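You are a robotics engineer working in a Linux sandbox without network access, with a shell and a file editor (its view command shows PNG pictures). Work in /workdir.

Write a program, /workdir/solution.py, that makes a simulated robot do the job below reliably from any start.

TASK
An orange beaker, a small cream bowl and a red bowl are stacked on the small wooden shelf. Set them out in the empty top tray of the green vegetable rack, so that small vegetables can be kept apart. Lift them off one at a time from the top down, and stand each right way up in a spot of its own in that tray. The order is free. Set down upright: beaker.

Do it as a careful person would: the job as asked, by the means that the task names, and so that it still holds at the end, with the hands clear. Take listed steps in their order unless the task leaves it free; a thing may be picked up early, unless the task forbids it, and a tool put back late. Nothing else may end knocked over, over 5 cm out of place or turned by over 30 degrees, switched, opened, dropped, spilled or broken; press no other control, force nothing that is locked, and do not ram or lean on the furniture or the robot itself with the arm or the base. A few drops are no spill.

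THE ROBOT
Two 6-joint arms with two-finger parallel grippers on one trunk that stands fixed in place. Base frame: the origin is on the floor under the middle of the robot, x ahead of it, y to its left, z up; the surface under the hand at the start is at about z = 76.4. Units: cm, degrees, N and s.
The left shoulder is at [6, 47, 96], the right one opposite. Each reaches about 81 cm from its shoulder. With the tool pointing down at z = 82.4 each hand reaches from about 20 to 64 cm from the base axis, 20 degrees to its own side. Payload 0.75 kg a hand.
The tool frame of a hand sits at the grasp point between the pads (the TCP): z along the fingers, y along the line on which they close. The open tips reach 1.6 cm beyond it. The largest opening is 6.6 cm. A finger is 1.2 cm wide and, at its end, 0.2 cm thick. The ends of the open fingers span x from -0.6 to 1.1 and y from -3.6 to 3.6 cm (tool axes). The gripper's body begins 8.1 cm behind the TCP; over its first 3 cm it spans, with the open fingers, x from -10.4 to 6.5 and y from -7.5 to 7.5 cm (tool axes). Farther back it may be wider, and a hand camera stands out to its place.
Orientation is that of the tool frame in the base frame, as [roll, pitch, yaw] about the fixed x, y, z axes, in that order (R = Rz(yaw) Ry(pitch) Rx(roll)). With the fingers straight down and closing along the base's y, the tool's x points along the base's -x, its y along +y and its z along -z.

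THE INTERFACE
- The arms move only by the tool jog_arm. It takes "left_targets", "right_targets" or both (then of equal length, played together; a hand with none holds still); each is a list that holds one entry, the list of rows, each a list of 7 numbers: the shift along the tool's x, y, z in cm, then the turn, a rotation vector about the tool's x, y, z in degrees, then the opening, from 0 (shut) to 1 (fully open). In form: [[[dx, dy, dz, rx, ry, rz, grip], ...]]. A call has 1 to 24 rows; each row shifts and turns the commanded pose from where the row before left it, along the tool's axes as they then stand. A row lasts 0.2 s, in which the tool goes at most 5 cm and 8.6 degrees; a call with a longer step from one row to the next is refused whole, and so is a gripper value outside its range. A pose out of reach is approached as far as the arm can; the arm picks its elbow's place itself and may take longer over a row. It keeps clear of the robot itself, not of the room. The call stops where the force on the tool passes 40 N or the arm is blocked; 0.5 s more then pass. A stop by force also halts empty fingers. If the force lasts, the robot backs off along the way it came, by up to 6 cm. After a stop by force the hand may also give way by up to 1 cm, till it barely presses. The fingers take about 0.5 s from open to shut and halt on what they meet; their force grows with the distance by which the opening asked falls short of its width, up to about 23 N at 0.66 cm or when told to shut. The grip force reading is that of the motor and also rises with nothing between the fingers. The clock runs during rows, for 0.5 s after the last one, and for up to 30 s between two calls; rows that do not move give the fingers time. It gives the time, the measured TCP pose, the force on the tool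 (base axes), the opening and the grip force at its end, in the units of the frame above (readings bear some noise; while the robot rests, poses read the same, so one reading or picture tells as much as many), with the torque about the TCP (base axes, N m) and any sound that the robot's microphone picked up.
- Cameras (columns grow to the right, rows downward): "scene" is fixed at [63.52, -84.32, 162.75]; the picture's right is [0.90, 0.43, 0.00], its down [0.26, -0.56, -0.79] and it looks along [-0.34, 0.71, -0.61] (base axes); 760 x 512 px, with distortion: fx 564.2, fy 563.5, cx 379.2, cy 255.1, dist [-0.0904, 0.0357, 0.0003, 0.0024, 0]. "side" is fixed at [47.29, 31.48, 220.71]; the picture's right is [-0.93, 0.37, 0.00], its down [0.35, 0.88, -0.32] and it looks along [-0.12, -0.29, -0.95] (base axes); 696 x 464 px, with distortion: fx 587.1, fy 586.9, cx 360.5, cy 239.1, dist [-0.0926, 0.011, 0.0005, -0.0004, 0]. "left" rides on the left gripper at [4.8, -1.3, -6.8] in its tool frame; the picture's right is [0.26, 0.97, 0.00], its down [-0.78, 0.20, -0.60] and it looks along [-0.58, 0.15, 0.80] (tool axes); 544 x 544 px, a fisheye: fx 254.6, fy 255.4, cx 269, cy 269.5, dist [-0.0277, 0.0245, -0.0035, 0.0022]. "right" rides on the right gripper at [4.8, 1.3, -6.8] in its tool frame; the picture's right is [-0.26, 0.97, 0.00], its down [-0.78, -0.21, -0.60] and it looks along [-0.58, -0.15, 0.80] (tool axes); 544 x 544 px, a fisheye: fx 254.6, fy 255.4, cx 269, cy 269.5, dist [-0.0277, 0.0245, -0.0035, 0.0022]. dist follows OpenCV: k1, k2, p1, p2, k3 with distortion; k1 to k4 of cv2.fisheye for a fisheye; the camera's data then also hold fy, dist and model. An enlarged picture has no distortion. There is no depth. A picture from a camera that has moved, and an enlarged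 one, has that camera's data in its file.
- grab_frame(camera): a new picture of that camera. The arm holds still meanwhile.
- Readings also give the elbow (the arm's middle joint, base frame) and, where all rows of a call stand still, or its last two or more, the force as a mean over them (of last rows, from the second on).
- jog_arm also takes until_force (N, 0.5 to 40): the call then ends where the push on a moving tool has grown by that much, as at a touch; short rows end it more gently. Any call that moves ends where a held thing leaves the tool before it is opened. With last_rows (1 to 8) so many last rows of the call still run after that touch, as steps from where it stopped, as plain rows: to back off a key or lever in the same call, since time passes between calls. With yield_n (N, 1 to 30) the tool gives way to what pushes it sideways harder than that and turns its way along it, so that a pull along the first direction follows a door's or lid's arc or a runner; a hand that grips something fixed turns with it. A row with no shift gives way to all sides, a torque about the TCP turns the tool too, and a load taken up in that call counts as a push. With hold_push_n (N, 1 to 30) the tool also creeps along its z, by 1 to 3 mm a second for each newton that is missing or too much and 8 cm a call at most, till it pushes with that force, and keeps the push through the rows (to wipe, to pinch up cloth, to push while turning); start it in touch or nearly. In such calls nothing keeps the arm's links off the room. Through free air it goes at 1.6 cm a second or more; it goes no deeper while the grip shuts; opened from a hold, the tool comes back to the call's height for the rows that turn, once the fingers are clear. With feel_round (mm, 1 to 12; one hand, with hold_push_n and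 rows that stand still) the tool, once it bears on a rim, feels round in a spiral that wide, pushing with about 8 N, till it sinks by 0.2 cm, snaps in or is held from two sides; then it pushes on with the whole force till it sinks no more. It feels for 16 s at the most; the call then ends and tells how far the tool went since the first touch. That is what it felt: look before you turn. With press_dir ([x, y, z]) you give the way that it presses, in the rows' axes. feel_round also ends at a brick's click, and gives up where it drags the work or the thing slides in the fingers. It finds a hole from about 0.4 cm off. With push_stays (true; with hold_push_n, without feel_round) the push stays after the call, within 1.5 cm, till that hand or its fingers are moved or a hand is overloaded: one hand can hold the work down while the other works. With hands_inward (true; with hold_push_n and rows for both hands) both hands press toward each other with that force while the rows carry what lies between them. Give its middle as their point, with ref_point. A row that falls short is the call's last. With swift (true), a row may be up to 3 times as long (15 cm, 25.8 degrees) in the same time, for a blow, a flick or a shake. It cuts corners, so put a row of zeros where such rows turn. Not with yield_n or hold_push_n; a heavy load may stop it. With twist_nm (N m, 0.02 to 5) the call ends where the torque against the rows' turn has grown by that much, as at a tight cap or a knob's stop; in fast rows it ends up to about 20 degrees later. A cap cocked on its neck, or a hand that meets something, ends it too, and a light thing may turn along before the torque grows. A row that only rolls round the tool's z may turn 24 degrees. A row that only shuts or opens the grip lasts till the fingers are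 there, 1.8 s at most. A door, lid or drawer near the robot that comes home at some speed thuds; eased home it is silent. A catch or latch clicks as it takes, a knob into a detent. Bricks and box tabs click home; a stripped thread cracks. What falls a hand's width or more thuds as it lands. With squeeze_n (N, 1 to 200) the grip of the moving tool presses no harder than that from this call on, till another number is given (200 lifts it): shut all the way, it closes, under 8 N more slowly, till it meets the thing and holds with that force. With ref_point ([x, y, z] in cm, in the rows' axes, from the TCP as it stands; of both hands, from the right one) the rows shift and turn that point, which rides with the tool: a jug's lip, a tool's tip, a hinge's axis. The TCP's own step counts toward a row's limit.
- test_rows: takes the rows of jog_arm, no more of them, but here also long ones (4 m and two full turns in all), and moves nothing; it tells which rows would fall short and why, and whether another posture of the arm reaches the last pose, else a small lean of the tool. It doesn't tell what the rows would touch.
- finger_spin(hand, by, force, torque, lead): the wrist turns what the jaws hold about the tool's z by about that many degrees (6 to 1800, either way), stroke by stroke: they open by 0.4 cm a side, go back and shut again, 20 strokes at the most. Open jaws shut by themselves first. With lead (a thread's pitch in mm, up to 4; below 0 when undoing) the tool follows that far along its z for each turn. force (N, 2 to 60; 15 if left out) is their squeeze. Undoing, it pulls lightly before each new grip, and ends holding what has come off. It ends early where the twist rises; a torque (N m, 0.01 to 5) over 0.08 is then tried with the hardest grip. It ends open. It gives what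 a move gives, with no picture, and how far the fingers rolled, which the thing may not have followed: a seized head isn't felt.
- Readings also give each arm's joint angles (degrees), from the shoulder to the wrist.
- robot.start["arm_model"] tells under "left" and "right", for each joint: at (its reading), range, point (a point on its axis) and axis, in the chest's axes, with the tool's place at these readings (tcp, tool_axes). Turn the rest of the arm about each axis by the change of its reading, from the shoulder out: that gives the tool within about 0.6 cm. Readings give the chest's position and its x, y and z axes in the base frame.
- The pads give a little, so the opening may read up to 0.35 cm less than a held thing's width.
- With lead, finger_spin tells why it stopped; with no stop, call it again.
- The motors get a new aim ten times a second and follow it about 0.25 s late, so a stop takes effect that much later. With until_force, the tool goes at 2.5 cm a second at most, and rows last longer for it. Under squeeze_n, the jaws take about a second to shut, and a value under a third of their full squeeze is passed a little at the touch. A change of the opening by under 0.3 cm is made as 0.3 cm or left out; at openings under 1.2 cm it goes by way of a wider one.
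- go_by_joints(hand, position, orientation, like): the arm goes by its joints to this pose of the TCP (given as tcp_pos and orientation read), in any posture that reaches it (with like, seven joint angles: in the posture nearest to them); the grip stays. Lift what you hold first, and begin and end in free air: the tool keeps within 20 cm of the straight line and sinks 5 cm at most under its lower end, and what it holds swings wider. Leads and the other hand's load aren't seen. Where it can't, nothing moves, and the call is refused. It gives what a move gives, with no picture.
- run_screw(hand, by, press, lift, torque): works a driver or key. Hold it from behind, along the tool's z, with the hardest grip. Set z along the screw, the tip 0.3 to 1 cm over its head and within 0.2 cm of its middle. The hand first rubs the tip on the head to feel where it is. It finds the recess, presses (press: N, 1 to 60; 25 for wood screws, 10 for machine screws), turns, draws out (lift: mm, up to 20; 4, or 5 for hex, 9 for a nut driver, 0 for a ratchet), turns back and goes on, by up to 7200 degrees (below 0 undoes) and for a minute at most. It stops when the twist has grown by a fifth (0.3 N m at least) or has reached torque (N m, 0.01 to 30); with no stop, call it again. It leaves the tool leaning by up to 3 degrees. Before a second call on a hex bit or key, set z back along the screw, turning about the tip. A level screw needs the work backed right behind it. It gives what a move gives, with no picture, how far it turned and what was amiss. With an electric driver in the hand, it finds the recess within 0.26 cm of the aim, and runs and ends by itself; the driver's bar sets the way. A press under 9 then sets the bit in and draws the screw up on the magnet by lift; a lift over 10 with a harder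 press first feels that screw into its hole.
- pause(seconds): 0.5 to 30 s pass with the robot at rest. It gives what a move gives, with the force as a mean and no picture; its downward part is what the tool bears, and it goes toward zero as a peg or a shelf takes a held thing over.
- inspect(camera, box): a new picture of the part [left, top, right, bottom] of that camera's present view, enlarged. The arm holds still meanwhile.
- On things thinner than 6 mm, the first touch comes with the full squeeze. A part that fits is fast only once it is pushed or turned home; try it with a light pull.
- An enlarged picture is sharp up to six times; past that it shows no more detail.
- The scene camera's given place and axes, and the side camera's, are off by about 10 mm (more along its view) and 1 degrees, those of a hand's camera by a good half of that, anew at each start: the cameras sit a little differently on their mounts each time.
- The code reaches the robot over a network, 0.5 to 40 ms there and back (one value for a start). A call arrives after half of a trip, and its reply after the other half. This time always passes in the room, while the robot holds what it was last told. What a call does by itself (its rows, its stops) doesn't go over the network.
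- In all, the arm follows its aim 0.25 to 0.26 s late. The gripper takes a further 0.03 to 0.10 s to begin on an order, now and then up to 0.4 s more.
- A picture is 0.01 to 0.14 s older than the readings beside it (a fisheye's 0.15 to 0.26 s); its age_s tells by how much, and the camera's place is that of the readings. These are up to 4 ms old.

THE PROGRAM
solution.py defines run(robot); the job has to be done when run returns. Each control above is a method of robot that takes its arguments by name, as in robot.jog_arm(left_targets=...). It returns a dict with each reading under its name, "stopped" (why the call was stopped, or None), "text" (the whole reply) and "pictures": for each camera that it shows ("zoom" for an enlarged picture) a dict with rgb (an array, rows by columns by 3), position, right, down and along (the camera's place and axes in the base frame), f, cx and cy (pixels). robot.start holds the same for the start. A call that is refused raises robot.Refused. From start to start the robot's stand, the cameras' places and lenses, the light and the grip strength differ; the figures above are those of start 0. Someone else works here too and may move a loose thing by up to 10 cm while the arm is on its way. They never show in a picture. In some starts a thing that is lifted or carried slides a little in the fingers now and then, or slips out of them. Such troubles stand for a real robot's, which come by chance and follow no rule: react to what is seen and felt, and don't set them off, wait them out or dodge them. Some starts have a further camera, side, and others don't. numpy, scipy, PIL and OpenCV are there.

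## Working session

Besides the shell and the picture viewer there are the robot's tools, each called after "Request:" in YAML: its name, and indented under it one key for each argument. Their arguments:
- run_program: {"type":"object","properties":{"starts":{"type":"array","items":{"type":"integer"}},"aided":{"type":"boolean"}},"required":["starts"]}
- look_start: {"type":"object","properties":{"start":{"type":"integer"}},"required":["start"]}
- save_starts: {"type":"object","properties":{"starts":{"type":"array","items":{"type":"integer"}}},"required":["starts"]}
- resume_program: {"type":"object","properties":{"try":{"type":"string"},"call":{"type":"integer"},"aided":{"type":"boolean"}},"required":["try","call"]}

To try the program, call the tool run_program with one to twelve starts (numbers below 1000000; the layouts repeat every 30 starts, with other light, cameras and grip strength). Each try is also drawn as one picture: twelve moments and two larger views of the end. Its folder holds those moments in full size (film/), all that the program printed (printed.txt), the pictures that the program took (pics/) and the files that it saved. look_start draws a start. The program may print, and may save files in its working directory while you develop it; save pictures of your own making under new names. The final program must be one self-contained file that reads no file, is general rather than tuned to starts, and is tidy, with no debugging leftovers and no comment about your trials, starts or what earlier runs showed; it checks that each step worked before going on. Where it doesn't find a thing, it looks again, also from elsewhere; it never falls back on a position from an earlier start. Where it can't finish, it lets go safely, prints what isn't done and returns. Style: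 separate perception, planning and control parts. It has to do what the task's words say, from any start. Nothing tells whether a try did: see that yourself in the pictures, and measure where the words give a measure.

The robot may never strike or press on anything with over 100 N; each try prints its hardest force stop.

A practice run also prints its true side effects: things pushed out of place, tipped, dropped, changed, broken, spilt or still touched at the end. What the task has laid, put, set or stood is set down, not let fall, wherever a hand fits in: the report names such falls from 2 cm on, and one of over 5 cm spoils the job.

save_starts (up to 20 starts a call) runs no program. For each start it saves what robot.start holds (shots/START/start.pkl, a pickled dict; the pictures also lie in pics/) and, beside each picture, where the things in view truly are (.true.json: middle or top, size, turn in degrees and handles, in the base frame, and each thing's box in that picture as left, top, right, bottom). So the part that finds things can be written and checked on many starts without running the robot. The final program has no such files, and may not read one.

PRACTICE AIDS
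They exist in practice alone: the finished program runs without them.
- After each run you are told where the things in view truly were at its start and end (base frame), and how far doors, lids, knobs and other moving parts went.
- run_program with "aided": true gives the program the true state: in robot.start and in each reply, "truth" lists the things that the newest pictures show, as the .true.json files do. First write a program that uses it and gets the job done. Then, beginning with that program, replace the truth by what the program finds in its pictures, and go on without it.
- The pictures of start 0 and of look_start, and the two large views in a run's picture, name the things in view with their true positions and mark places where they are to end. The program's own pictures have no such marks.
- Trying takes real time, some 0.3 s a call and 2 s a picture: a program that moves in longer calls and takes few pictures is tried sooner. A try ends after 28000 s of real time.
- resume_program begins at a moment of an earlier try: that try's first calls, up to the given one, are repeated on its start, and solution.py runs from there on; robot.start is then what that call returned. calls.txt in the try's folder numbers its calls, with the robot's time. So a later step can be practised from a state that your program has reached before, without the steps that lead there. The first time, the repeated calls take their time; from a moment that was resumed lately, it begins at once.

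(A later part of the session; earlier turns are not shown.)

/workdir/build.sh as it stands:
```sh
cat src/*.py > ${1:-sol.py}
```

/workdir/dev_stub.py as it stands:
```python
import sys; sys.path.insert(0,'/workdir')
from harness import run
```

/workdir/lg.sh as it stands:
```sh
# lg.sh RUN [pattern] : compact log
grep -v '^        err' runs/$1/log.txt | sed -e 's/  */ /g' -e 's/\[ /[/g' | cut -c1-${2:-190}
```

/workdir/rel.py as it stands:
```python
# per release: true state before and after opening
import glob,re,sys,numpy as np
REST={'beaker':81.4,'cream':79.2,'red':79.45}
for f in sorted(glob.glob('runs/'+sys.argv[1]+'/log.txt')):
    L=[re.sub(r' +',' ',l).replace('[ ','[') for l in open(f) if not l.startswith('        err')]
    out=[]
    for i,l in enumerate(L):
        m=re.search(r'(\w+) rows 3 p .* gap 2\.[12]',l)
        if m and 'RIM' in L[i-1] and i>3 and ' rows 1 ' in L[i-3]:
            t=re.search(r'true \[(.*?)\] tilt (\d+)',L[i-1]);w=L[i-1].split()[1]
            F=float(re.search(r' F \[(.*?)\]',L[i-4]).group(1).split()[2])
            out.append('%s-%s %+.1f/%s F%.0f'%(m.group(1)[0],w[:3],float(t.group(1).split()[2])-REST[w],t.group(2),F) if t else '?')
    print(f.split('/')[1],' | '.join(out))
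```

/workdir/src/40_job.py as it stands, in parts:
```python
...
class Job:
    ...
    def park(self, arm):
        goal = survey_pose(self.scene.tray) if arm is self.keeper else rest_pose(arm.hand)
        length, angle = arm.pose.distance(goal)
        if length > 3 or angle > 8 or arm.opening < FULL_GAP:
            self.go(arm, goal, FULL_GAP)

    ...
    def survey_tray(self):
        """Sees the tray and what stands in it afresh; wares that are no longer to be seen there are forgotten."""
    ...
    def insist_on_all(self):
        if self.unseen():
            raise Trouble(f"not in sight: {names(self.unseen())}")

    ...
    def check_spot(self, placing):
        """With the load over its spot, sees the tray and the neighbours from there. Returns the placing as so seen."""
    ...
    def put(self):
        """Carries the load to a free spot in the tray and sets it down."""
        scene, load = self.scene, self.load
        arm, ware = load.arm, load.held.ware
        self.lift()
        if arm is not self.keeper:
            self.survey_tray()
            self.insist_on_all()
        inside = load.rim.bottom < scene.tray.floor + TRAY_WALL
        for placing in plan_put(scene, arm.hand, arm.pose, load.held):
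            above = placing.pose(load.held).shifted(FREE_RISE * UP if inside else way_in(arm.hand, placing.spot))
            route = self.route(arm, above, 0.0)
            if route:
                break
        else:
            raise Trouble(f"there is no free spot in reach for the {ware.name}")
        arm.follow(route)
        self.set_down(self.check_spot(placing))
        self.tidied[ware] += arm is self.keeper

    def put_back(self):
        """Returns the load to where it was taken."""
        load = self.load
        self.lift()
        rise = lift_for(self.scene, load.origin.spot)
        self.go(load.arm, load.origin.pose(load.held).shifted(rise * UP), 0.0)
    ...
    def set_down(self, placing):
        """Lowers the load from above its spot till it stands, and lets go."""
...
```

Request:
run_program:
  starts: [2007,5007,2010,2005]

```text
start 2007: the program ran to its end; ended at 274 s after 257 calls; force stops 0; side effects: none; picture: runs/043_start2007/film.png
truly, at the start (base frame, cm): beaker middle [39.0, 18.0, 92.9], turned -90.0 degrees; top vegetable tray top [42.0, -26.0, 76.4], turned -90.0 degrees; enamel bowl middle [39.0, 18.0, 90.0], turned -90.0 degrees; enamel bowl middle [39.0, 18.0, 89.5], turned -90.0 degrees; orange lantern button middle [37.6, 41.0, 104.9], slid to -0.0 (shut 0.0, open 0.3); meter key enter middle [53.6, 27.5, 125.4], slid to -0.0 (shut 0.0, open 0.3); rechargeable lantern middle [42.0, 41.0, 111.8], turned -90.0 degrees; meter key nine middle [53.6, 27.5, 129.1], slid to -0.0 (shut 0.0, open 0.3); kitchen light switch middle [57.8, 15.0, 130.0], turned to 50.0 degrees (shut 0.0, open 50.0); green lantern button middle [50.1, 25.5, 89.5], slid to -0.0 (shut 0.0, open 0.3); rechargeable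 lantern middle [54.5, 25.5, 96.4], turned -90.0 degrees; meter key six middle [53.6, 27.5, 132.8], slid to -0.0 (shut 0.0, open 0.3); meter key eight middle [53.6, 31.0, 129.1], slid to -0.0 (shut 0.0, open 0.3); meter key three middle [53.6, 27.5, 136.5], slid to -0.0 (shut 0.0, open 0.3); meter key seven middle [53.6, 34.5, 129.1], slid to -0.0 (shut 0.0, open 0.3); galley light switch middle [57.8, 15.0, 142.0], turned to 50.0 degrees (shut 0.0, open 50.0)
truly, at the end (base frame, cm): beaker middle [40.4, -43.8, 81.4], turned -151.0 degrees; top vegetable tray top [42.0, -26.0, 76.4], turned -90.0 degrees; enamel bowl middle [47.2, -32.8, 79.2], turned -165.0 degrees; enamel bowl middle [41.6, -14.7, 79.4], turned -137.0 degrees; orange lantern button middle [37.6, 41.0, 104.9], slid to -0.0 (shut 0.0, open 0.3); rechargeable lantern middle [42.0, 41.0, 111.8], turned -90.0 degrees; meter key enter middle [53.6, 27.5, 125.4], slid to -0.0 (shut 0.0, open 0.3); meter key nine middle [53.6, 27.5, 129.1], slid to -0.0 (shut 0.0, open 0.3); meter key six middle [53.6, 27.5, 132.8], slid to -0.0 (shut 0.0, open 0.3); meter key three middle [53.6, 27.5, 136.5], slid to -0.0 (shut 0.0, open 0.3); green lantern button middle [50.1, 25.5, 89.5], slid to -0.0 (shut 0.0, open 0.3); rechargeable lantern middle [54.5, 25.5, 96.4], turned -90.0 degrees; kitchen light switch middle [57.8, 15.0, 130.0], turned to 50.0 degrees (shut 0.0, open 50.0)
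truly, parts that move: orange lantern button slides from 0 (shut) to 3 (open) mm: -0 at the start, -0 to -0 on the way, -0 at the end; meter key enter slides from 0 (shut) to 3 (open) mm: -0 at the start, -0 to -0 on the way, -0 at the end; meter key nine slides from 0 (shut) to 3 (open) mm: -0 at the start, -0 to -0 on the way, -0 at the end; kitchen light switch turns from 0 (shut) to 50 (open) degrees: 50 at the start, 50 to 50 on the way, 50 at the end; green lantern button slides from 0 (shut) to 3 (open) mm: -0 at the start, -0 to -0 on the way, -0 at the end; meter key six slides from 0 (shut) to 3 (open) mm: -0 at the start, -0 to -0 on the way, -0 at the end; meter key eight slides from 0 (shut) to 3 (open) mm: -0 at the start, -0 to -0 on the way, -0 at the end; meter key three slides from 0 (shut) to 3 (open) mm: -0 at the start, -0 to -0 on the way, -0 at the end
Trouble: no hand can bring the beaker to a free spot
Done.

start 5007: the program ran to its end; ended at 238 s after 209 calls; force stops 0; side effects: none; picture: runs/043_start5007/film.png
truly, at the start (base frame, cm): beaker middle [39.0, 18.0, 92.9], turned -90.0 degrees; top vegetable tray top [42.0, -26.0, 76.4], turned -90.0 degrees; enamel bowl middle [39.0, 18.0, 90.0], turned -90.0 degrees; enamel bowl middle [39.0, 18.0, 89.5], turned -90.0 degrees; kitchen light switch middle [57.8, 15.0, 130.0], turned to 50.0 degrees (shut 0.0, open 50.0); meter key enter middle [53.6, 27.5, 125.4], slid to -0.0 (shut 0.0, open 0.3); meter key nine middle [53.6, 27.5, 129.1], slid to -0.0 (shut 0.0, open 0.3); orange lantern button middle [37.6, 41.0, 104.9], slid to -0.0 (shut 0.0, open 0.3); green lantern button middle [50.1, 25.5, 89.5], slid to -0.0 (shut 0.0, open 0.3); rechargeable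 lantern middle [54.5, 25.5, 96.4], turned -90.0 degrees; rechargeable lantern middle [42.0, 41.0, 111.8], turned -90.0 degrees; meter key six middle [53.6, 27.5, 132.8], slid to -0.0 (shut 0.0, open 0.3); meter key three middle [53.6, 27.5, 136.5], slid to -0.0 (shut 0.0, open 0.3); galley light switch middle [57.8, 15.0, 142.0], turned to 50.0 degrees (shut 0.0, open 50.0)
truly, at the end (base frame, cm): beaker middle [37.7, -45.5, 81.4], turned -158.0 degrees; top vegetable tray top [42.0, -26.0, 76.4], turned -90.0 degrees; enamel bowl middle [46.0, -32.2, 79.2], turned 133.0 degrees; enamel bowl middle [42.7, -15.3, 79.4], turned 165.0 degrees; orange lantern button middle [37.6, 41.0, 104.9], slid to -0.0 (shut 0.0, open 0.3); rechargeable lantern middle [42.0, 41.0, 111.8], turned -90.0 degrees; meter key enter middle [53.6, 27.5, 125.4], slid to -0.0 (shut 0.0, open 0.3); meter key nine middle [53.6, 27.5, 129.1], slid to -0.0 (shut 0.0, open 0.3); meter key six middle [53.6, 27.5, 132.8], slid to -0.0 (shut 0.0, open 0.3); meter key three middle [53.6, 27.5, 136.5], slid to -0.0 (shut 0.0, open 0.3); green lantern button middle [50.1, 25.5, 89.5], slid to -0.0 (shut 0.0, open 0.3); rechargeable lantern middle [54.5, 25.5, 96.4], turned -90.0 degrees; kitchen light switch middle [57.8, 15.0, 130.0], turned to 50.0 degrees (shut 0.0, open 50.0)
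truly, parts that move: kitchen light switch turns from 0 (shut) to 50 (open) degrees: 50 at the start, 50 to 50 on the way, 50 at the end; meter key enter slides from 0 (shut) to 3 (open) mm: -0 at the start, -0 to -0 on the way, -0 at the end; meter key nine slides from 0 (shut) to 3 (open) mm: -0 at the start, -0 to -0 on the way, -0 at the end; orange lantern button slides from 0 (shut) to 3 (open) mm: -0 at the start, -0 to -0 on the way, -0 at the end; green lantern button slides from 0 (shut) to 3 (open) mm: -0 at the start, -0 to -0 on the way, -0 at the end; meter key six slides from 0 (shut) to 3 (open) mm: -0 at the start, -0 to -0 on the way, -0 at the end; meter key three slides from 0 (shut) to 3 (open) mm: -0 at the start, -0 to -0 on the way, -0 at the end; galley light switch turns from 0 (shut) to 50 (open) degrees: 50 at the start, 50 to 50 on the way, 50 at the end
Done.

start 2010: the program ran to its end; ended at 192 s after 165 calls; force stops 0; side effects: none; picture: runs/043_start2010/film.png
truly, at the start (base frame, cm): beaker middle [39.0, 13.0, 92.9], turned -90.0 degrees; top vegetable tray top [42.0, -31.0, 76.4], turned -90.0 degrees; enamel bowl middle [39.0, 13.0, 90.0], turned -90.0 degrees; enamel bowl middle [39.0, 13.0, 89.5], turned -90.0 degrees; orange lantern button middle [37.6, 36.0, 104.9], slid to -0.0 (shut 0.0, open 0.3); meter key enter middle [53.6, 22.5, 125.4], slid to -0.0 (shut 0.0, open 0.3); rechargeable lantern middle [42.0, 36.0, 111.8], turned -90.0 degrees; meter key nine middle [53.6, 22.5, 129.1], slid to -0.0 (shut 0.0, open 0.3); kitchen light switch middle [57.8, 10.0, 130.0], turned to 50.0 degrees (shut 0.0, open 50.0); meter key zero middle [53.6, 26.0, 125.4], slid to -0.0 (shut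 0.0, open 0.3); green lantern button middle [50.1, 20.5, 89.5], slid to -0.0 (shut 0.0, open 0.3); rechargeable lantern middle [54.5, 20.5, 96.4], turned -90.0 degrees; meter key eight middle [53.6, 26.0, 129.1], slid to -0.0 (shut 0.0, open 0.3); meter key six middle [53.6, 22.5, 132.8], slid to -0.0 (shut 0.0, open 0.3); meter key clear middle [53.6, 29.5, 125.4], slid to -0.0 (shut 0.0, open 0.3); meter key five middle [53.6, 26.0, 132.8], slid to -0.0 (shut 0.0, open 0.3)
truly, at the end (base frame, cm): beaker middle [37.5, -50.6, 81.4], turned -167.0 degrees; top vegetable tray top [42.0, -31.0, 76.4], turned -90.0 degrees; enamel bowl middle [43.9, -37.1, 79.2], turned 169.0 degrees; enamel bowl middle [42.2, -17.0, 79.4], turned 172.0 degrees; orange lantern button middle [37.6, 36.0, 104.9], slid to -0.0 (shut 0.0, open 0.3); rechargeable lantern middle [42.0, 36.0, 111.8], turned -90.0 degrees; meter key zero middle [53.6, 26.0, 125.4], slid to -0.0 (shut 0.0, open 0.3); meter key clear middle [53.6, 29.5, 125.4], slid to -0.0 (shut 0.0, open 0.3); meter key enter middle [53.6, 22.5, 125.4], slid to -0.0 (shut 0.0, open 0.3); meter key eight middle [53.6, 26.0, 129.1], slid to -0.0 (shut 0.0, open 0.3); meter key seven middle [53.6, 29.5, 129.1], slid to -0.0 (shut 0.0, open 0.3); meter key nine middle [53.6, 22.5, 129.1], slid to -0.0 (shut 0.0, open 0.3); meter key five middle [53.6, 26.0, 132.8], slid to -0.0 (shut 0.0, open 0.3); meter key four middle [53.6, 29.5, 132.8], slid to -0.0 (shut 0.0, open 0.3); meter key six middle [53.6, 22.5, 132.8], slid to -0.0 (shut 0.0, open 0.3); meter key two middle [53.6, 26.0, 136.5], slid to -0.0 (shut 0.0, open 0.3)
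truly, parts that move: orange lantern button slides from 0 (shut) to 3 (open) mm: -0 at the start, -0 to -0 on the way, -0 at the end; meter key enter slides from 0 (shut) to 3 (open) mm: -0 at the start, -0 to -0 on the way, -0 at the end; meter key nine slides from 0 (shut) to 3 (open) mm: -0 at the start, -0 to -0 on the way, -0 at the end; kitchen light switch turns from 0 (shut) to 50 (open) degrees: 50 at the start, 50 to 50 on the way, 50 at the end; meter key zero slides from 0 (shut) to 3 (open) mm: -0 at the start, -0 to -0 on the way, -0 at the end; green lantern button slides from 0 (shut) to 3 (open) mm: -0 at the start, -0 to -0 on the way, -0 at the end; meter key eight slides from 0 (shut) to 3 (open) mm: -0 at the start, -0 to -0 on the way, -0 at the end; meter key six slides from 0 (shut) to 3 (open) mm: -0 at the start, -0 to -0 on the way, -0 at the end
Done.

start 2005: the program ran to its end; ended at 267 s after 227 calls; force stops 0; side effects: none; picture: runs/043_start2005/film.png
truly, at the start (base frame, cm): beaker middle [39.0, 23.0, 92.9], turned -90.0 degrees; top vegetable tray top [42.0, -21.0, 76.4], turned -90.0 degrees; enamel bowl middle [39.0, 23.0, 90.0], turned -90.0 degrees; enamel bowl middle [39.0, 23.0, 89.5], turned -90.0 degrees; meter key enter middle [53.6, 32.5, 125.4], slid to -0.0 (shut 0.0, open 0.3); orange lantern button middle [37.6, 46.0, 104.9], slid to -0.0 (shut 0.0, open 0.3); rechargeable lantern middle [42.0, 46.0, 111.8], turned -90.0 degrees; meter key nine middle [53.6, 32.5, 129.1], slid to -0.0 (shut 0.0, open 0.3); meter key zero middle [53.6, 36.0, 125.4], slid to -0.0 (shut 0.0, open 0.3); kitchen light switch middle [57.8, 20.0, 130.0], turned to 50.0 degrees (shut 0.0, open 50.0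); green lantern button middle [50.1, 30.5, 89.5], slid to -0.0 (shut 0.0, open 0.3); rechargeable lantern middle [54.5, 30.5, 96.4], turned -90.0 degrees; meter key eight middle [53.6, 36.0, 129.1], slid to -0.0 (shut 0.0, open 0.3); meter key six middle [53.6, 32.5, 132.8], slid to -0.0 (shut 0.0, open 0.3); meter key clear middle [53.6, 39.5, 125.4], slid to -0.0 (shut 0.0, open 0.3); meter key five middle [53.6, 36.0, 132.8], slid to -0.0 (shut 0.0, open 0.3)
truly, at the end (base frame, cm): beaker middle [39.2, -40.4, 81.4], turned -89.0 degrees; top vegetable tray top [42.0, -21.0, 76.4], turned -90.0 degrees; enamel bowl middle [43.3, -24.5, 79.2], turned 171.0 degrees; enamel bowl middle [43.8, -6.6, 79.4], turned -134.0 degrees; rechargeable lantern middle [42.0, 46.0, 111.8], turned -90.0 degrees; meter key enter middle [53.6, 32.5, 125.4], slid to -0.0 (shut 0.0, open 0.3); meter key zero middle [53.6, 36.0, 125.4], slid to -0.0 (shut 0.0, open 0.3); meter key nine middle [53.6, 32.5, 129.1], slid to -0.0 (shut 0.0, open 0.3); meter key clear middle [53.6, 39.5, 125.4], slid to -0.0 (shut 0.0, open 0.3); meter key eight middle [53.6, 36.0, 129.1], slid to -0.0 (shut 0.0, open 0.3); meter key six middle [53.6, 32.5, 132.8], slid to -0.0 (shut 0.0, open 0.3); meter key seven middle [53.6, 39.5, 129.1], slid to -0.0 (shut 0.0, open 0.3); meter key five middle [53.6, 36.0, 132.8], slid to -0.0 (shut 0.0, open 0.3); meter key four middle [53.6, 39.5, 132.8], slid to -0.0 (shut 0.0, open 0.3); meter key three middle [53.6, 32.5, 136.5], slid to -0.0 (shut 0.0, open 0.3); meter key two middle [53.6, 36.0, 136.5], slid to -0.0 (shut 0.0, open 0.3)
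truly, parts that move: meter key enter slides from 0 (shut) to 3 (open) mm: -0 at the start, -0 to -0 on the way, -0 at the end; orange lantern button slides from 0 (shut) to 3 (open) mm: -0 at the start, -0 to -0 on the way, -0 at the end; meter key nine slides from 0 (shut) to 3 (open) mm: -0 at the start, -0 to -0 on the way, -0 at the end; meter key zero slides from 0 (shut) to 3 (open) mm: -0 at the start, -0 to -0 on the way, -0 at the end; kitchen light switch turns from 0 (shut) to 50 (open) degrees: 50 at the start, 50 to 50 on the way, 50 at the end; green lantern button slides from 0 (shut) to 3 (open) mm: -0 at the start, -0 to -0 on the way, -0 at the end; meter key eight slides from 0 (shut) to 3 (open) mm: -0 at the start, -0 to -0 on the way, -0 at the end; meter key six slides from 0 (shut) to 3 (open) mm: -0 at the start, -0 to -0 on the way, -0 at the end
Moved: the cream bowl is no longer where its grip was planned
Done.
```

```bash
cd /workdir && sh build.sh solution.py && cp solution.py final_v3.py && md5sum solution.py && awk 'length>120' solution.py | wc -l
```

```text
398260bbc58605f0d466297b8f9880ec  solution.py
0
```

```bash
cd /workdir && sh lg.sh 043_start2007 150 | grep -E 'PLAN|PUT|PRINT|TRAY|mounts'; python3 rel.py 'runs/043_*' 2>/dev/null | head -30 | cut -c1-170
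```

```text
 TRAY [41.87 -26.84 76.54] 90.8 [0.36 1.67 0. ] 106.4
PLAN beaker None
PRINT Trouble: no hand can bring the beaker to a free spot
 TRAY [41.83 -26.77 76.55] 90.6 [0.45 1.52 0. ] 104.8
PLAN beaker Grip(hand='left', azimuth=135, lean=20)
 TRAY [41.9 -26.68 76.54] 90.6 [0.57 1.4 0. ] 104.0
PUT (array([35.72, -8.75, 86.54]), 0.64)
 TRAY [43.49 -24.3 75.74] 93.5 [-0.67 -4.47 0. ] 61.6
PLAN beaker Grip(hand='right', azimuth=180, lean=0)
PUT (array([40.2 , -44.04, 85.74]), 0.98)
 TRAY [43.47 -24.29 75.59] 93.6 [0.09 -1.09 0. ] 7.2
PLAN cream bowl Grip(hand='left', azimuth=195, lean=0)
 TRAY [42.33 -26.44 76.54] 90.2 [0.65 0.91 0. ] 102.4
PUT (array([39.29, -12.95, 82.14]), 0.43)
 TRAY [43.33 -24.43 76.63] 92.9 [-0.44 -4.09 0. ] 36.8
PLAN cream bowl Grip(hand='right', azimuth=105, lean=0)
PUT (array([44.98, -27.35, 82.23]), 0.9)
 TRAY [43.34 -24.5 76.74] 92.9 [1.47 0.11 0. ] 7.2
PLAN red bowl Grip(hand='left', azimuth=210, lean=-10)
 TRAY [42.3 -26.56 76.56] 90.2 [0.53 0.95 0. ] 109.6
PUT (array([42.23, -11.56, 82.66]), 0.48)
 TRAY [42.52 -26.38 76.52] 91.2 [-2.03 -0.1 0. ] 6.4
 TRAY [42.12 -26.75 76.59] 90.3 [0.42 1.17 0. ] 114.4
PLAN cream bowl Grip(hand='right', azimuth=165, lean=0)
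PUT (array([46.65, -32.73, 82.19]), 0.49)
 TRAY [42.15 -26.75 76.62] 90.4 [0.58 0.2 0. ] 3.2
 TRAY [41.93 -26.66 76.61] 90.4 [0.52 1.39 0. ] 105.6
PRINT Done.
mounts [('left', array([0.31, 0.27, -1.26]), 0.92), ('right', array([-0.49, 0.2 , 1.03]), 0.86)] real s 268 worst lag [3. 2.98]
```

```bash
cd /workdir && python3 - <<'EOF'
p='src/40_job.py'
s=open(p).read()
old='''        self.set_down(self.check_spot(placing))
        self.tidied[ware] += arm is self.keeper
'''
new='''        self.set_down(self.check_spot(placing))
        if arm is self.keeper:
            self.tidied[ware] += 1
        else:    # each hand sees things a little elsewhere, and the spots are shared out as the keeper sees them
            self.park(arm)
            self.survey_tray()
            self.insist_on_all()
'''
assert old in s
open(p,'w').write(s.replace(old,new))
EOF
sh build.sh && cp dev_stub.py solution.py
```

```text
(no output)
```

Request:
run_program:
  starts: [2007,2005,5049]

```text
start 2007: the program ran to its end; ended at 249 s after 217 calls; force stops 0; side effects: none; picture: runs/044_start2007/film.png
truly, at the start (base frame, cm): beaker middle [39.0, 18.0, 92.9], turned -90.0 degrees; top vegetable tray top [42.0, -26.0, 76.4], turned -90.0 degrees; enamel bowl middle [39.0, 18.0, 90.0], turned -90.0 degrees; enamel bowl middle [39.0, 18.0, 89.5], turned -90.0 degrees; orange lantern button middle [37.6, 41.0, 104.9], slid to -0.0 (shut 0.0, open 0.3); meter key enter middle [53.6, 27.5, 125.4], slid to -0.0 (shut 0.0, open 0.3); rechargeable lantern middle [42.0, 41.0, 111.8], turned -90.0 degrees; meter key nine middle [53.6, 27.5, 129.1], slid to -0.0 (shut 0.0, open 0.3); kitchen light switch middle [57.8, 15.0, 130.0], turned to 50.0 degrees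 (shut 0.0, open 50.0); green lantern button middle [50.1, 25.5, 89.5], slid to -0.0 (shut 0.0, open 0.3); rechargeable lantern middle [54.5, 25.5, 96.4], turned -90.0 degrees; meter key six middle [53.6, 27.5, 132.8], slid to -0.0 (shut 0.0, open 0.3); meter key eight middle [53.6, 31.0, 129.1], slid to -0.0 (shut 0.0, open 0.3); meter key three middle [53.6, 27.5, 136.5], slid to -0.0 (shut 0.0, open 0.3); meter key seven middle [53.6, 34.5, 129.1], slid to -0.0 (shut 0.0, open 0.3); galley light switch middle [57.8, 15.0, 142.0], turned to 50.0 degrees (shut 0.0, open 50.0)
truly, at the end (base frame, cm): beaker middle [38.3, -46.0, 81.4], turned -151.0 degrees; top vegetable tray top [42.0, -26.0, 76.4], turned -90.0 degrees; enamel bowl middle [43.6, -32.7, 79.2], turned 133.0 degrees; enamel bowl middle [43.3, -15.3, 79.4], turned 165.0 degrees; orange lantern button middle [37.6, 41.0, 104.9], slid to -0.0 (shut 0.0, open 0.3); rechargeable lantern middle [42.0, 41.0, 111.8], turned -90.0 degrees; meter key enter middle [53.6, 27.5, 125.4], slid to -0.0 (shut 0.0, open 0.3); meter key nine middle [53.6, 27.5, 129.1], slid to -0.0 (shut 0.0, open 0.3); meter key six middle [53.6, 27.5, 132.8], slid to -0.0 (shut 0.0, open 0.3); green lantern button middle [50.1, 25.5, 89.5], slid to -0.0 (shut 0.0, open 0.3); meter key three middle [53.6, 27.5, 136.5], slid to -0.0 (shut 0.0, open 0.3); rechargeable lantern middle [54.5, 25.5, 96.4], turned -90.0 degrees; kitchen light switch middle [57.8, 15.0, 130.0], turned to 50.0 degrees (shut 0.0, open 50.0)
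truly, parts that move: orange lantern button slides from 0 (shut) to 3 (open) mm: -0 at the start, -0 to -0 on the way, -0 at the end; meter key enter slides from 0 (shut) to 3 (open) mm: -0 at the start, -0 to -0 on the way, -0 at the end; meter key nine slides from 0 (shut) to 3 (open) mm: -0 at the start, -0 to -0 on the way, -0 at the end; kitchen light switch turns from 0 (shut) to 50 (open) degrees: 50 at the start, 50 to 50 on the way, 50 at the end; green lantern button slides from 0 (shut) to 3 (open) mm: -0 at the start, -0 to -0 on the way, -0 at the end; meter key six slides from 0 (shut) to 3 (open) mm: -0 at the start, -0 to -0 on the way, -0 at the end; meter key eight slides from 0 (shut) to 3 (open) mm: -0 at the start, -0 to -0 on the way, -0 at the end; meter key three slides from 0 (shut) to 3 (open) mm: -0 at the start, -0 to -0 on the way, -0 at the end
Moved: the beaker is no longer where its grip was planned
Done.

start 2005: the program ran to its end; ended at 240 s after 225 calls; force stops 0; side effects: none; picture: runs/044_start2005/film.png
truly, at the start (base frame, cm): beaker middle [39.0, 23.0, 92.9], turned -90.0 degrees; top vegetable tray top [42.0, -21.0, 76.4], turned -90.0 degrees; enamel bowl middle [39.0, 23.0, 90.0], turned -90.0 degrees; enamel bowl middle [39.0, 23.0, 89.5], turned -90.0 degrees; meter key enter middle [53.6, 32.5, 125.4], slid to -0.0 (shut 0.0, open 0.3); orange lantern button middle [37.6, 46.0, 104.9], slid to -0.0 (shut 0.0, open 0.3); rechargeable lantern middle [42.0, 46.0, 111.8], turned -90.0 degrees; meter key nine middle [53.6, 32.5, 129.1], slid to -0.0 (shut 0.0, open 0.3); meter key zero middle [53.6, 36.0, 125.4], slid to -0.0 (shut 0.0, open 0.3); kitchen light switch middle [57.8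, 20.0, 130.0], turned to 50.0 degrees (shut 0.0, open 50.0); green lantern button middle [50.1, 30.5, 89.5], slid to -0.0 (shut 0.0, open 0.3); rechargeable lantern middle [54.5, 30.5, 96.4], turned -90.0 degrees; meter key eight middle [53.6, 36.0, 129.1], slid to -0.0 (shut 0.0, open 0.3); meter key six middle [53.6, 32.5, 132.8], slid to -0.0 (shut 0.0, open 0.3); meter key clear middle [53.6, 39.5, 125.4], slid to -0.0 (shut 0.0, open 0.3); meter key five middle [53.6, 36.0, 132.8], slid to -0.0 (shut 0.0, open 0.3)
truly, at the end (base frame, cm): beaker middle [38.0, -40.6, 81.4], turned -132.0 degrees; top vegetable tray top [42.0, -21.0, 76.4], turned -90.0 degrees; enamel bowl middle [43.4, -24.6, 79.2], turned -118.0 degrees; enamel bowl middle [43.6, -6.7, 79.4], turned -134.0 degrees; rechargeable lantern middle [42.0, 46.0, 111.8], turned -90.0 degrees; meter key enter middle [53.6, 32.5, 125.4], slid to -0.0 (shut 0.0, open 0.3); meter key zero middle [53.6, 36.0, 125.4], slid to -0.0 (shut 0.0, open 0.3); meter key nine middle [53.6, 32.5, 129.1], slid to -0.0 (shut 0.0, open 0.3); meter key clear middle [53.6, 39.5, 125.4], slid to -0.0 (shut 0.0, open 0.3); meter key eight middle [53.6, 36.0, 129.1], slid to -0.0 (shut 0.0, open 0.3); meter key six middle [53.6, 32.5, 132.8], slid to -0.0 (shut 0.0, open 0.3); meter key seven middle [53.6, 39.5, 129.1], slid to -0.0 (shut 0.0, open 0.3); meter key five middle [53.6, 36.0, 132.8], slid to -0.0 (shut 0.0, open 0.3); meter key four middle [53.6, 39.5, 132.8], slid to -0.0 (shut 0.0, open 0.3); meter key three middle [53.6, 32.5, 136.5], slid to -0.0 (shut 0.0, open 0.3); meter key two middle [53.6, 36.0, 136.5], slid to -0.0 (shut 0.0, open 0.3)
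truly, parts that move: meter key enter slides from 0 (shut) to 3 (open) mm: -0 at the start, -0 to -0 on the way, -0 at the end; orange lantern button slides from 0 (shut) to 3 (open) mm: -0 at the start, -0 to -0 on the way, -0 at the end; meter key nine slides from 0 (shut) to 3 (open) mm: -0 at the start, -0 to -0 on the way, -0 at the end; meter key zero slides from 0 (shut) to 3 (open) mm: -0 at the start, -0 to -0 on the way, -0 at the end; kitchen light switch turns from 0 (shut) to 50 (open) degrees: 50 at the start, 50 to 50 on the way, 50 at the end; green lantern button slides from 0 (shut) to 3 (open) mm: -0 at the start, -0 to -0 on the way, -0 at the end; meter key eight slides from 0 (shut) to 3 (open) mm: -0 at the start, -0 to -0 on the way, -0 at the end; meter key six slides from 0 (shut) to 3 (open) mm: -0 at the start, -0 to -0 on the way, -0 at the end
Done.

start 5049: the program ran to its end; ended at 204 s after 168 calls; force stops 0; side effects: none; picture: runs/044_start5049/film.png
truly, at the start (base frame, cm): beaker middle [39.0, 13.0, 92.9], turned -90.0 degrees; top vegetable tray top [42.0, -31.0, 76.4], turned -90.0 degrees; enamel bowl middle [39.0, 13.0, 90.0], turned -90.0 degrees; enamel bowl middle [39.0, 13.0, 89.5], turned -90.0 degrees; meter key enter middle [53.6, 22.5, 125.4], slid to -0.0 (shut 0.0, open 0.3); orange lantern button middle [37.6, 36.0, 104.9], slid to -0.0 (shut 0.0, open 0.3); rechargeable lantern middle [42.0, 36.0, 111.8], turned -90.0 degrees; kitchen light switch middle [57.8, 10.0, 130.0], turned to 50.0 degrees (shut 0.0, open 50.0); meter key nine middle [53.6, 22.5, 129.1], slid to -0.0 (shut 0.0, open 0.3); meter key zero middle [53.6, 26.0, 125.4], slid to -0.0 (shut 0.0, open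 0.3); green lantern button middle [50.1, 20.5, 89.5], slid to -0.0 (shut 0.0, open 0.3); rechargeable lantern middle [54.5, 20.5, 96.4], turned -90.0 degrees; meter key eight middle [53.6, 26.0, 129.1], slid to -0.0 (shut 0.0, open 0.3); meter key six middle [53.6, 22.5, 132.8], slid to -0.0 (shut 0.0, open 0.3); meter key clear middle [53.6, 29.5, 125.4], slid to -0.0 (shut 0.0, open 0.3); meter key five middle [53.6, 26.0, 132.8], slid to -0.0 (shut 0.0, open 0.3)
truly, at the end (base frame, cm): beaker middle [37.9, -50.9, 81.4], turned 147.0 degrees; top vegetable tray top [42.0, -31.0, 76.4], turned -90.0 degrees; enamel bowl middle [45.5, -37.1, 79.2], turned 163.0 degrees; enamel bowl middle [42.5, -15.8, 79.4], turned -129.0 degrees; orange lantern button middle [37.6, 36.0, 104.9], slid to -0.0 (shut 0.0, open 0.3); rechargeable lantern middle [42.0, 36.0, 111.8], turned -90.0 degrees; meter key zero middle [53.6, 26.0, 125.4], slid to -0.0 (shut 0.0, open 0.3); meter key clear middle [53.6, 29.5, 125.4], slid to -0.0 (shut 0.0, open 0.3); meter key enter middle [53.6, 22.5, 125.4], slid to -0.0 (shut 0.0, open 0.3); meter key eight middle [53.6, 26.0, 129.1], slid to -0.0 (shut 0.0, open 0.3); meter key seven middle [53.6, 29.5, 129.1], slid to -0.0 (shut 0.0, open 0.3); meter key nine middle [53.6, 22.5, 129.1], slid to -0.0 (shut 0.0, open 0.3); meter key five middle [53.6, 26.0, 132.8], slid to -0.0 (shut 0.0, open 0.3); meter key four middle [53.6, 29.5, 132.8], slid to -0.0 (shut 0.0, open 0.3); meter key six middle [53.6, 22.5, 132.8], slid to -0.0 (shut 0.0, open 0.3); meter key two middle [53.6, 26.0, 136.5], slid to -0.0 (shut 0.0, open 0.3)
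truly, parts that move: meter key enter slides from 0 (shut) to 3 (open) mm: -0 at the start, -0 to -0 on the way, -0 at the end; orange lantern button slides from 0 (shut) to 3 (open) mm: -0 at the start, -0 to -0 on the way, -0 at the end; kitchen light switch turns from 0 (shut) to 50 (open) degrees: 50 at the start, 50 to 50 on the way, 50 at the end; meter key nine slides from 0 (shut) to 3 (open) mm: -0 at the start, -0 to -0 on the way, -0 at the end; meter key zero slides from 0 (shut) to 3 (open) mm: -0 at the start, -0 to -0 on the way, -0 at the end; green lantern button slides from 0 (shut) to 3 (open) mm: -0 at the start, -0 to -0 on the way, -0 at the end; meter key eight slides from 0 (shut) to 3 (open) mm: -0 at the start, -0 to -0 on the way, -0 at the end; meter key six slides from 0 (shut) to 3 (open) mm: -0 at the start, -0 to -0 on the way, -0 at the end
Moved: the beaker is no longer where its grip was planned
Done.
```

```bash
cd /workdir && sh build.sh solution.py && cp solution.py final_v4.py && md5sum solution.py && awk 'length>120' solution.py | wc -l; for r in runs/044_*; do echo $r; sh lg.sh ${r#runs/} 110 | grep -E 'PLAN|PUT|PRINT|DESYNC'; done
```

```text
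8d037a5ce7820ca839f1751f5cc9d060  solution.py
0
runs/044_start2005
PLAN beaker Grip(hand='left', azimuth=210, lean=0)
PUT (array([36.9 , -2.01, 86.28]), 0.65)
PLAN beaker Grip(hand='right', azimuth=195, lean=0)
PUT (array([35.53, -40.9 , 86.35]), 0.98)
PLAN cream bowl Grip(hand='left', azimuth=195, lean=-10)
PUT (array([43. , -6.57, 81.89]), 0.71)
PLAN cream bowl Grip(hand='right', azimuth=195, lean=0)
PUT (array([42.81, -27.24, 81.92]), 0.97)
PLAN red bowl Grip(hand='left', azimuth=210, lean=0)
PUT (array([44.34, -6.67, 82.46]), 0.91)
PRINT Done.
runs/044_start2007
PLAN beaker Grip(hand='left', azimuth=255, lean=-20)
PUT (array([40.22, -7.24, 86.52]), 0.64)
PLAN beaker Grip(hand='right', azimuth=165, lean=0)
PRINT Moved: the beaker is no longer where its grip was planned
PLAN beaker Grip(hand='right', azimuth=150, lean=0)
PUT (array([37.45, -46.52, 86.61]), 0.98)
PLAN cream bowl Grip(hand='left', azimuth=255, lean=0)
PUT (array([38.67, -13.37, 82.15]), 0.27)
PLAN cream bowl Grip(hand='right', azimuth=105, lean=0)
PUT (array([43.37, -32.72, 82.15]), 0.97)
PLAN red bowl Grip(hand='left', azimuth=210, lean=10)
PUT (array([43.13, -13.4 , 82.64]), 0.52)
PRINT Done.
runs/044_start5049
PLAN beaker Grip(hand='left', azimuth=180, lean=20)
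PUT (array([35.96, -12.37, 86.51]), 0.29)
PLAN beaker Grip(hand='right', azimuth=180, lean=0)
PRINT Moved: the beaker is no longer where its grip was planned
PLAN beaker Grip(hand='right', azimuth=90, lean=0)
PUT (array([36.35, -51.23, 86.6 ]), 0.98)
PLAN cream bowl Grip(hand='right', azimuth=285, lean=-30)
PUT (array([44.98, -37.6 , 81.85]), 0.9)
PLAN red bowl Grip(hand='right', azimuth=270, lean=-20)
PUT (array([42.5 , -16.52, 82.43]), 0.96)
PRINT Done.
```

Request:
run_program:
  starts: [3000,3001,3002,3003,3004,3005,3006,3007,3008,3009,3010,3011]

```text
start 3000: the program ran to its end; ended at 233 s after 185 calls; force stops 0; side effects: none; picture: runs/045_start3000/film.png
truly, at the start (base frame, cm): beaker middle [39.0, 13.0, 92.9], turned -90.0 degrees; top vegetable tray top [42.0, -31.0, 76.4], turned -90.0 degrees; enamel bowl middle [39.0, 13.0, 90.0], turned -90.0 degrees; enamel bowl middle [39.0, 13.0, 89.5], turned -90.0 degrees; meter key enter middle [53.6, 22.5, 125.4], slid to -0.0 (shut 0.0, open 0.3); orange lantern button middle [37.6, 36.0, 104.9], slid to -0.0 (shut 0.0, open 0.3); rechargeable lantern middle [42.0, 36.0, 111.8], turned -90.0 degrees; kitchen light switch middle [57.8, 10.0, 130.0], turned to 50.0 degrees (shut 0.0, open 50.0); meter key nine middle [53.6, 22.5, 129.1], slid to -0.0 (shut 0.0, open 0.3); green lantern button middle [50.1, 20.5, 89.5], slid to -0.0 (shut 0.0, open 0.3); rechargeable lantern middle [54.5, 20.5, 96.4], turned -90.0 degrees; meter key six middle [53.6, 22.5, 132.8], slid to -0.0 (shut 0.0, open 0.3); meter key three middle [53.6, 22.5, 136.5], slid to -0.0 (shut 0.0, open 0.3); galley light switch middle [57.8, 10.0, 142.0], turned to 50.0 degrees (shut 0.0, open 50.0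)
truly, at the end (base frame, cm): beaker middle [37.0, -50.0, 81.4], turned 112.0 degrees; top vegetable tray top [42.0, -31.0, 76.4], turned -90.0 degrees; enamel bowl middle [44.1, -36.8, 79.2], turned 141.0 degrees; enamel bowl middle [42.3, -16.4, 79.4], turned -141.0 degrees; orange lantern button middle [37.6, 36.0, 104.9], slid to -0.0 (shut 0.0, open 0.3); rechargeable lantern middle [42.0, 36.0, 111.8], turned -90.0 degrees; meter key enter middle [53.6, 22.5, 125.4], slid to -0.0 (shut 0.0, open 0.3); meter key nine middle [53.6, 22.5, 129.1], slid to -0.0 (shut 0.0, open 0.3); meter key six middle [53.6, 22.5, 132.8], slid to -0.0 (shut 0.0, open 0.3); meter key three middle [53.6, 22.5, 136.5], slid to -0.0 (shut 0.0, open 0.3); green lantern button middle [50.1, 20.5, 89.5], slid to -0.0 (shut 0.0, open 0.3); rechargeable lantern middle [54.5, 20.5, 96.4], turned -90.0 degrees
truly, parts that move: meter key enter slides from 0 (shut) to 3 (open) mm: -0 at the start, -0 to -0 on the way, -0 at the end; orange lantern button slides from 0 (shut) to 3 (open) mm: -0 at the start, -0 to -0 on the way, -0 at the end; kitchen light switch turns from 0 (shut) to 50 (open) degrees: 50 at the start, 50 to 50 on the way, 50 at the end; meter key nine slides from 0 (shut) to 3 (open) mm: -0 at the start, -0 to -0 on the way, -0 at the end; green lantern button slides from 0 (shut) to 3 (open) mm: -0 at the start, -0 to -0 on the way, -0 at the end; meter key six slides from 0 (shut) to 3 (open) mm: -0 at the start, -0 to -0 on the way, -0 at the end; meter key three slides from 0 (shut) to 3 (open) mm: -0 at the start, -0 to -0 on the way, -0 at the end; galley light switch turns from 0 (shut) to 50 (open) degrees: 50 at the start, 50 to 50 on the way, 50 at the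 end
Moved: the beaker is no longer where its grip was planned
Done.

start 3001: the program ran to its end; ended at 242 s after 214 calls; force stops 0; side effects: none; picture: runs/045_start3001/film.png
truly, at the start (base frame, cm): beaker middle [39.0, 23.0, 92.9], turned -90.0 degrees; top vegetable tray top [42.0, -21.0, 76.4], turned -90.0 degrees; enamel bowl middle [39.0, 23.0, 90.0], turned -90.0 degrees; enamel bowl middle [39.0, 23.0, 89.5], turned -90.0 degrees; meter key enter middle [53.6, 32.5, 125.4], slid to -0.0 (shut 0.0, open 0.3); kitchen light switch middle [57.8, 20.0, 130.0], turned to 50.0 degrees (shut 0.0, open 50.0); rechargeable lantern middle [42.0, 46.0, 111.8], turned -90.0 degrees; meter key nine middle [53.6, 32.5, 129.1], slid to -0.0 (shut 0.0, open 0.3); meter key zero middle [53.6, 36.0, 125.4], slid to -0.0 (shut 0.0, open 0.3); green lantern button middle [50.1, 30.5, 89.5], slid to -0.0 (shut 0.0, open 0.3); rechargeable lantern middle [54.5, 30.5, 96.4], turned -90.0 degrees; meter key six middle [53.6, 32.5, 132.8], slid to -0.0 (shut 0.0, open 0.3); meter key eight middle [53.6, 36.0, 129.1], slid to -0.0 (shut 0.0, open 0.3); meter key clear middle [53.6, 39.5, 125.4], slid to -0.0 (shut 0.0, open 0.3); meter key five middle [53.6, 36.0, 132.8], slid to -0.0 (shut 0.0, open 0.3); meter key three middle [53.6, 32.5, 136.5], slid to -0.0 (shut 0.0, open 0.3)
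truly, at the end (base frame, cm): beaker middle [37.6, -40.5, 81.4], turned -156.0 degrees; top vegetable tray top [42.0, -21.0, 76.4], turned -90.0 degrees; enamel bowl middle [43.2, -27.3, 79.2], turned -136.0 degrees; enamel bowl middle [44.1, -8.1, 79.4], turned -145.0 degrees; rechargeable lantern middle [42.0, 46.0, 111.8], turned -90.0 degrees; meter key enter middle [53.6, 32.5, 125.4], slid to -0.0 (shut 0.0, open 0.3); meter key zero middle [53.6, 36.0, 125.4], slid to -0.0 (shut 0.0, open 0.3); meter key nine middle [53.6, 32.5, 129.1], slid to -0.0 (shut 0.0, open 0.3); meter key clear middle [53.6, 39.5, 125.4], slid to -0.0 (shut 0.0, open 0.3); meter key eight middle [53.6, 36.0, 129.1], slid to -0.0 (shut 0.0, open 0.3); meter key six middle [53.6, 32.5, 132.8], slid to -0.0 (shut 0.0, open 0.3); meter key seven middle [53.6, 39.5, 129.1], slid to -0.0 (shut 0.0, open 0.3); meter key five middle [53.6, 36.0, 132.8], slid to -0.0 (shut 0.0, open 0.3); meter key four middle [53.6, 39.5, 132.8], slid to -0.0 (shut 0.0, open 0.3); meter key three middle [53.6, 32.5, 136.5], slid to -0.0 (shut 0.0, open 0.3); green lantern button middle [50.1, 30.5, 89.5], slid to -0.0 (shut 0.0, open 0.3)
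truly, parts that move: meter key enter slides from 0 (shut) to 3 (open) mm: -0 at the start, -0 to -0 on the way, -0 at the end; kitchen light switch turns from 0 (shut) to 50 (open) degrees: 50 at the start, 50 to 50 on the way, 50 at the end; meter key nine slides from 0 (shut) to 3 (open) mm: -0 at the start, -0 to -0 on the way, -0 at the end; meter key zero slides from 0 (shut) to 3 (open) mm: -0 at the start, -0 to -0 on the way, -0 at the end; green lantern button slides from 0 (shut) to 3 (open) mm: -0 at the start, -0 to -0 on the way, -0 at the end; meter key six slides from 0 (shut) to 3 (open) mm: -0 at the start, -0 to -0 on the way, -0 at the end; meter key eight slides from 0 (shut) to 3 (open) mm: -0 at the start, -0 to -0 on the way, -0 at the end; meter key clear slides from 0 (shut) to 3 (open) mm: -0 at the start, -0 to -0 on the way, -0 at the end
Moved: the cream bowl is no longer where its grip was planned
Done.

start 3002: the program ran to its end; ended at 264 s after 220 calls; force stops 0; side effects: none; picture: runs/045_start3002/film.png
truly, at the start (base frame, cm): beaker middle [39.0, 18.0, 92.9], turned -90.0 degrees; top vegetable tray top [42.0, -26.0, 76.4], turned -90.0 degrees; enamel bowl middle [39.0, 18.0, 90.0], turned -90.0 degrees; enamel bowl middle [39.0, 18.0, 89.5], turned -90.0 degrees; orange lantern button middle [37.6, 41.0, 104.9], slid to -0.0 (shut 0.0, open 0.3); meter key enter middle [53.6, 27.5, 125.4], slid to -0.0 (shut 0.0, open 0.3); rechargeable lantern middle [42.0, 41.0, 111.8], turned -90.0 degrees; meter key nine middle [53.6, 27.5, 129.1], slid to -0.0 (shut 0.0, open 0.3); kitchen light switch middle [57.8, 15.0, 130.0], turned to 50.0 degrees (shut 0.0, open 50.0); meter key zero middle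 [53.6, 31.0, 125.4], slid to -0.0 (shut 0.0, open 0.3); green lantern button middle [50.1, 25.5, 89.5], slid to -0.0 (shut 0.0, open 0.3); rechargeable lantern middle [54.5, 25.5, 96.4], turned -90.0 degrees; meter key eight middle [53.6, 31.0, 129.1], slid to -0.0 (shut 0.0, open 0.3); meter key six middle [53.6, 27.5, 132.8], slid to -0.0 (shut 0.0, open 0.3); meter key clear middle [53.6, 34.5, 125.4], slid to -0.0 (shut 0.0, open 0.3); meter key five middle [53.6, 31.0, 132.8], slid to -0.0 (shut 0.0, open 0.3)
truly, at the end (base frame, cm): beaker middle [38.1, -45.5, 81.4], turned -127.0 degrees; top vegetable tray top [42.0, -26.0, 76.4], turned -90.0 degrees; enamel bowl middle [44.7, -33.2, 79.2], turned 140.0 degrees; enamel bowl middle [41.8, -14.5, 79.4], turned 170.0 degrees; orange lantern button middle [37.6, 41.0, 104.9], slid to -0.0 (shut 0.0, open 0.3); rechargeable lantern middle [42.0, 41.0, 111.8], turned -90.0 degrees; meter key enter middle [53.6, 27.5, 125.4], slid to -0.0 (shut 0.0, open 0.3); meter key zero middle [53.6, 31.0, 125.4], slid to -0.0 (shut 0.0, open 0.3); meter key clear middle [53.6, 34.5, 125.4], slid to -0.0 (shut 0.0, open 0.3); meter key nine middle [53.6, 27.5, 129.1], slid to -0.0 (shut 0.0, open 0.3); meter key eight middle [53.6, 31.0, 129.1], slid to -0.0 (shut 0.0, open 0.3); meter key seven middle [53.6, 34.5, 129.1], slid to -0.0 (shut 0.0, open 0.3); meter key six middle [53.6, 27.5, 132.8], slid to -0.0 (shut 0.0, open 0.3); battery charge switch middle [31.8, 56.0, 93.0], turned to -0.0 degrees (shut 0.0, open 50.0); meter key five middle [53.6, 31.0, 132.8], slid to -0.0 (shut 0.0, open 0.3); meter key four middle [53.6, 34.5, 132.8], slid to -0.0 (shut 0.0, open 0.3)
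truly, parts that move: orange lantern button slides from 0 (shut) to 3 (open) mm: -0 at the start, -0 to -0 on the way, -0 at the end; meter key enter slides from 0 (shut) to 3 (open) mm: -0 at the start, -0 to -0 on the way, -0 at the end; meter key nine slides from 0 (shut) to 3 (open) mm: -0 at the start, -0 to -0 on the way, -0 at the end; kitchen light switch turns from 0 (shut) to 50 (open) degrees: 50 at the start, 50 to 50 on the way, 50 at the end; meter key zero slides from 0 (shut) to 3 (open) mm: -0 at the start, -0 to -0 on the way, -0 at the end; green lantern button slides from 0 (shut) to 3 (open) mm: -0 at the start, -0 to -0 on the way, -0 at the end; meter key eight slides from 0 (shut) to 3 (open) mm: -0 at the start, -0 to -0 on the way, -0 at the end; meter key six slides from 0 (shut) to 3 (open) mm: -0 at the start, -0 to -0 on the way, -0 at the end
Moved: the cream bowl is no longer where its grip was planned
Done.

start 3003: the program ran to its end; ended at 190 s after 160 calls; force stops 0; side effects: none; picture: runs/045_start3003/film.png
truly, at the start (base frame, cm): beaker middle [39.0, 13.0, 92.9], turned -90.0 degrees; top vegetable tray top [42.0, -31.0, 76.4], turned -90.0 degrees; enamel bowl middle [39.0, 13.0, 90.0], turned -90.0 degrees; enamel bowl middle [39.0, 13.0, 89.5], turned -90.0 degrees; rechargeable lantern middle [42.0, 36.0, 111.8], turned -90.0 degrees; orange lantern button middle [37.6, 36.0, 104.9], slid to -0.0 (shut 0.0, open 0.3); battery charge switch middle [31.8, 51.0, 93.0], turned to -0.0 degrees (shut 0.0, open 50.0); backup power switch middle [31.8, 57.0, 93.0], turned to -0.0 degrees (shut 0.0, open 50.0); meter key clear middle [53.6, 29.5, 125.4], slid to -0.0 (shut 0.0, open 0.3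); geyser thermostat middle [53.9, 70.0, 108.5], turned to 70.0 degrees (shut 0.0, open 140.0); meter key seven middle [53.6, 29.5, 129.1], slid to -0.0 (shut 0.0, open 0.3); meter key zero middle [53.6, 26.0, 125.4], slid to -0.0 (shut 0.0, open 0.3); laundry breaker middle [51.2, 52.2, 139.5], turned to 50.0 degrees (shut 0.0, open 50.0); meter key eight middle [53.6, 26.0, 129.1], slid to -0.0 (shut 0.0, open 0.3); meter key four middle [53.6, 29.5, 132.8], slid to -0.0 (shut 0.0, open 0.3); meter key enter middle [53.6, 22.5, 125.4], slid to -0.0 (shut 0.0, open 0.3)
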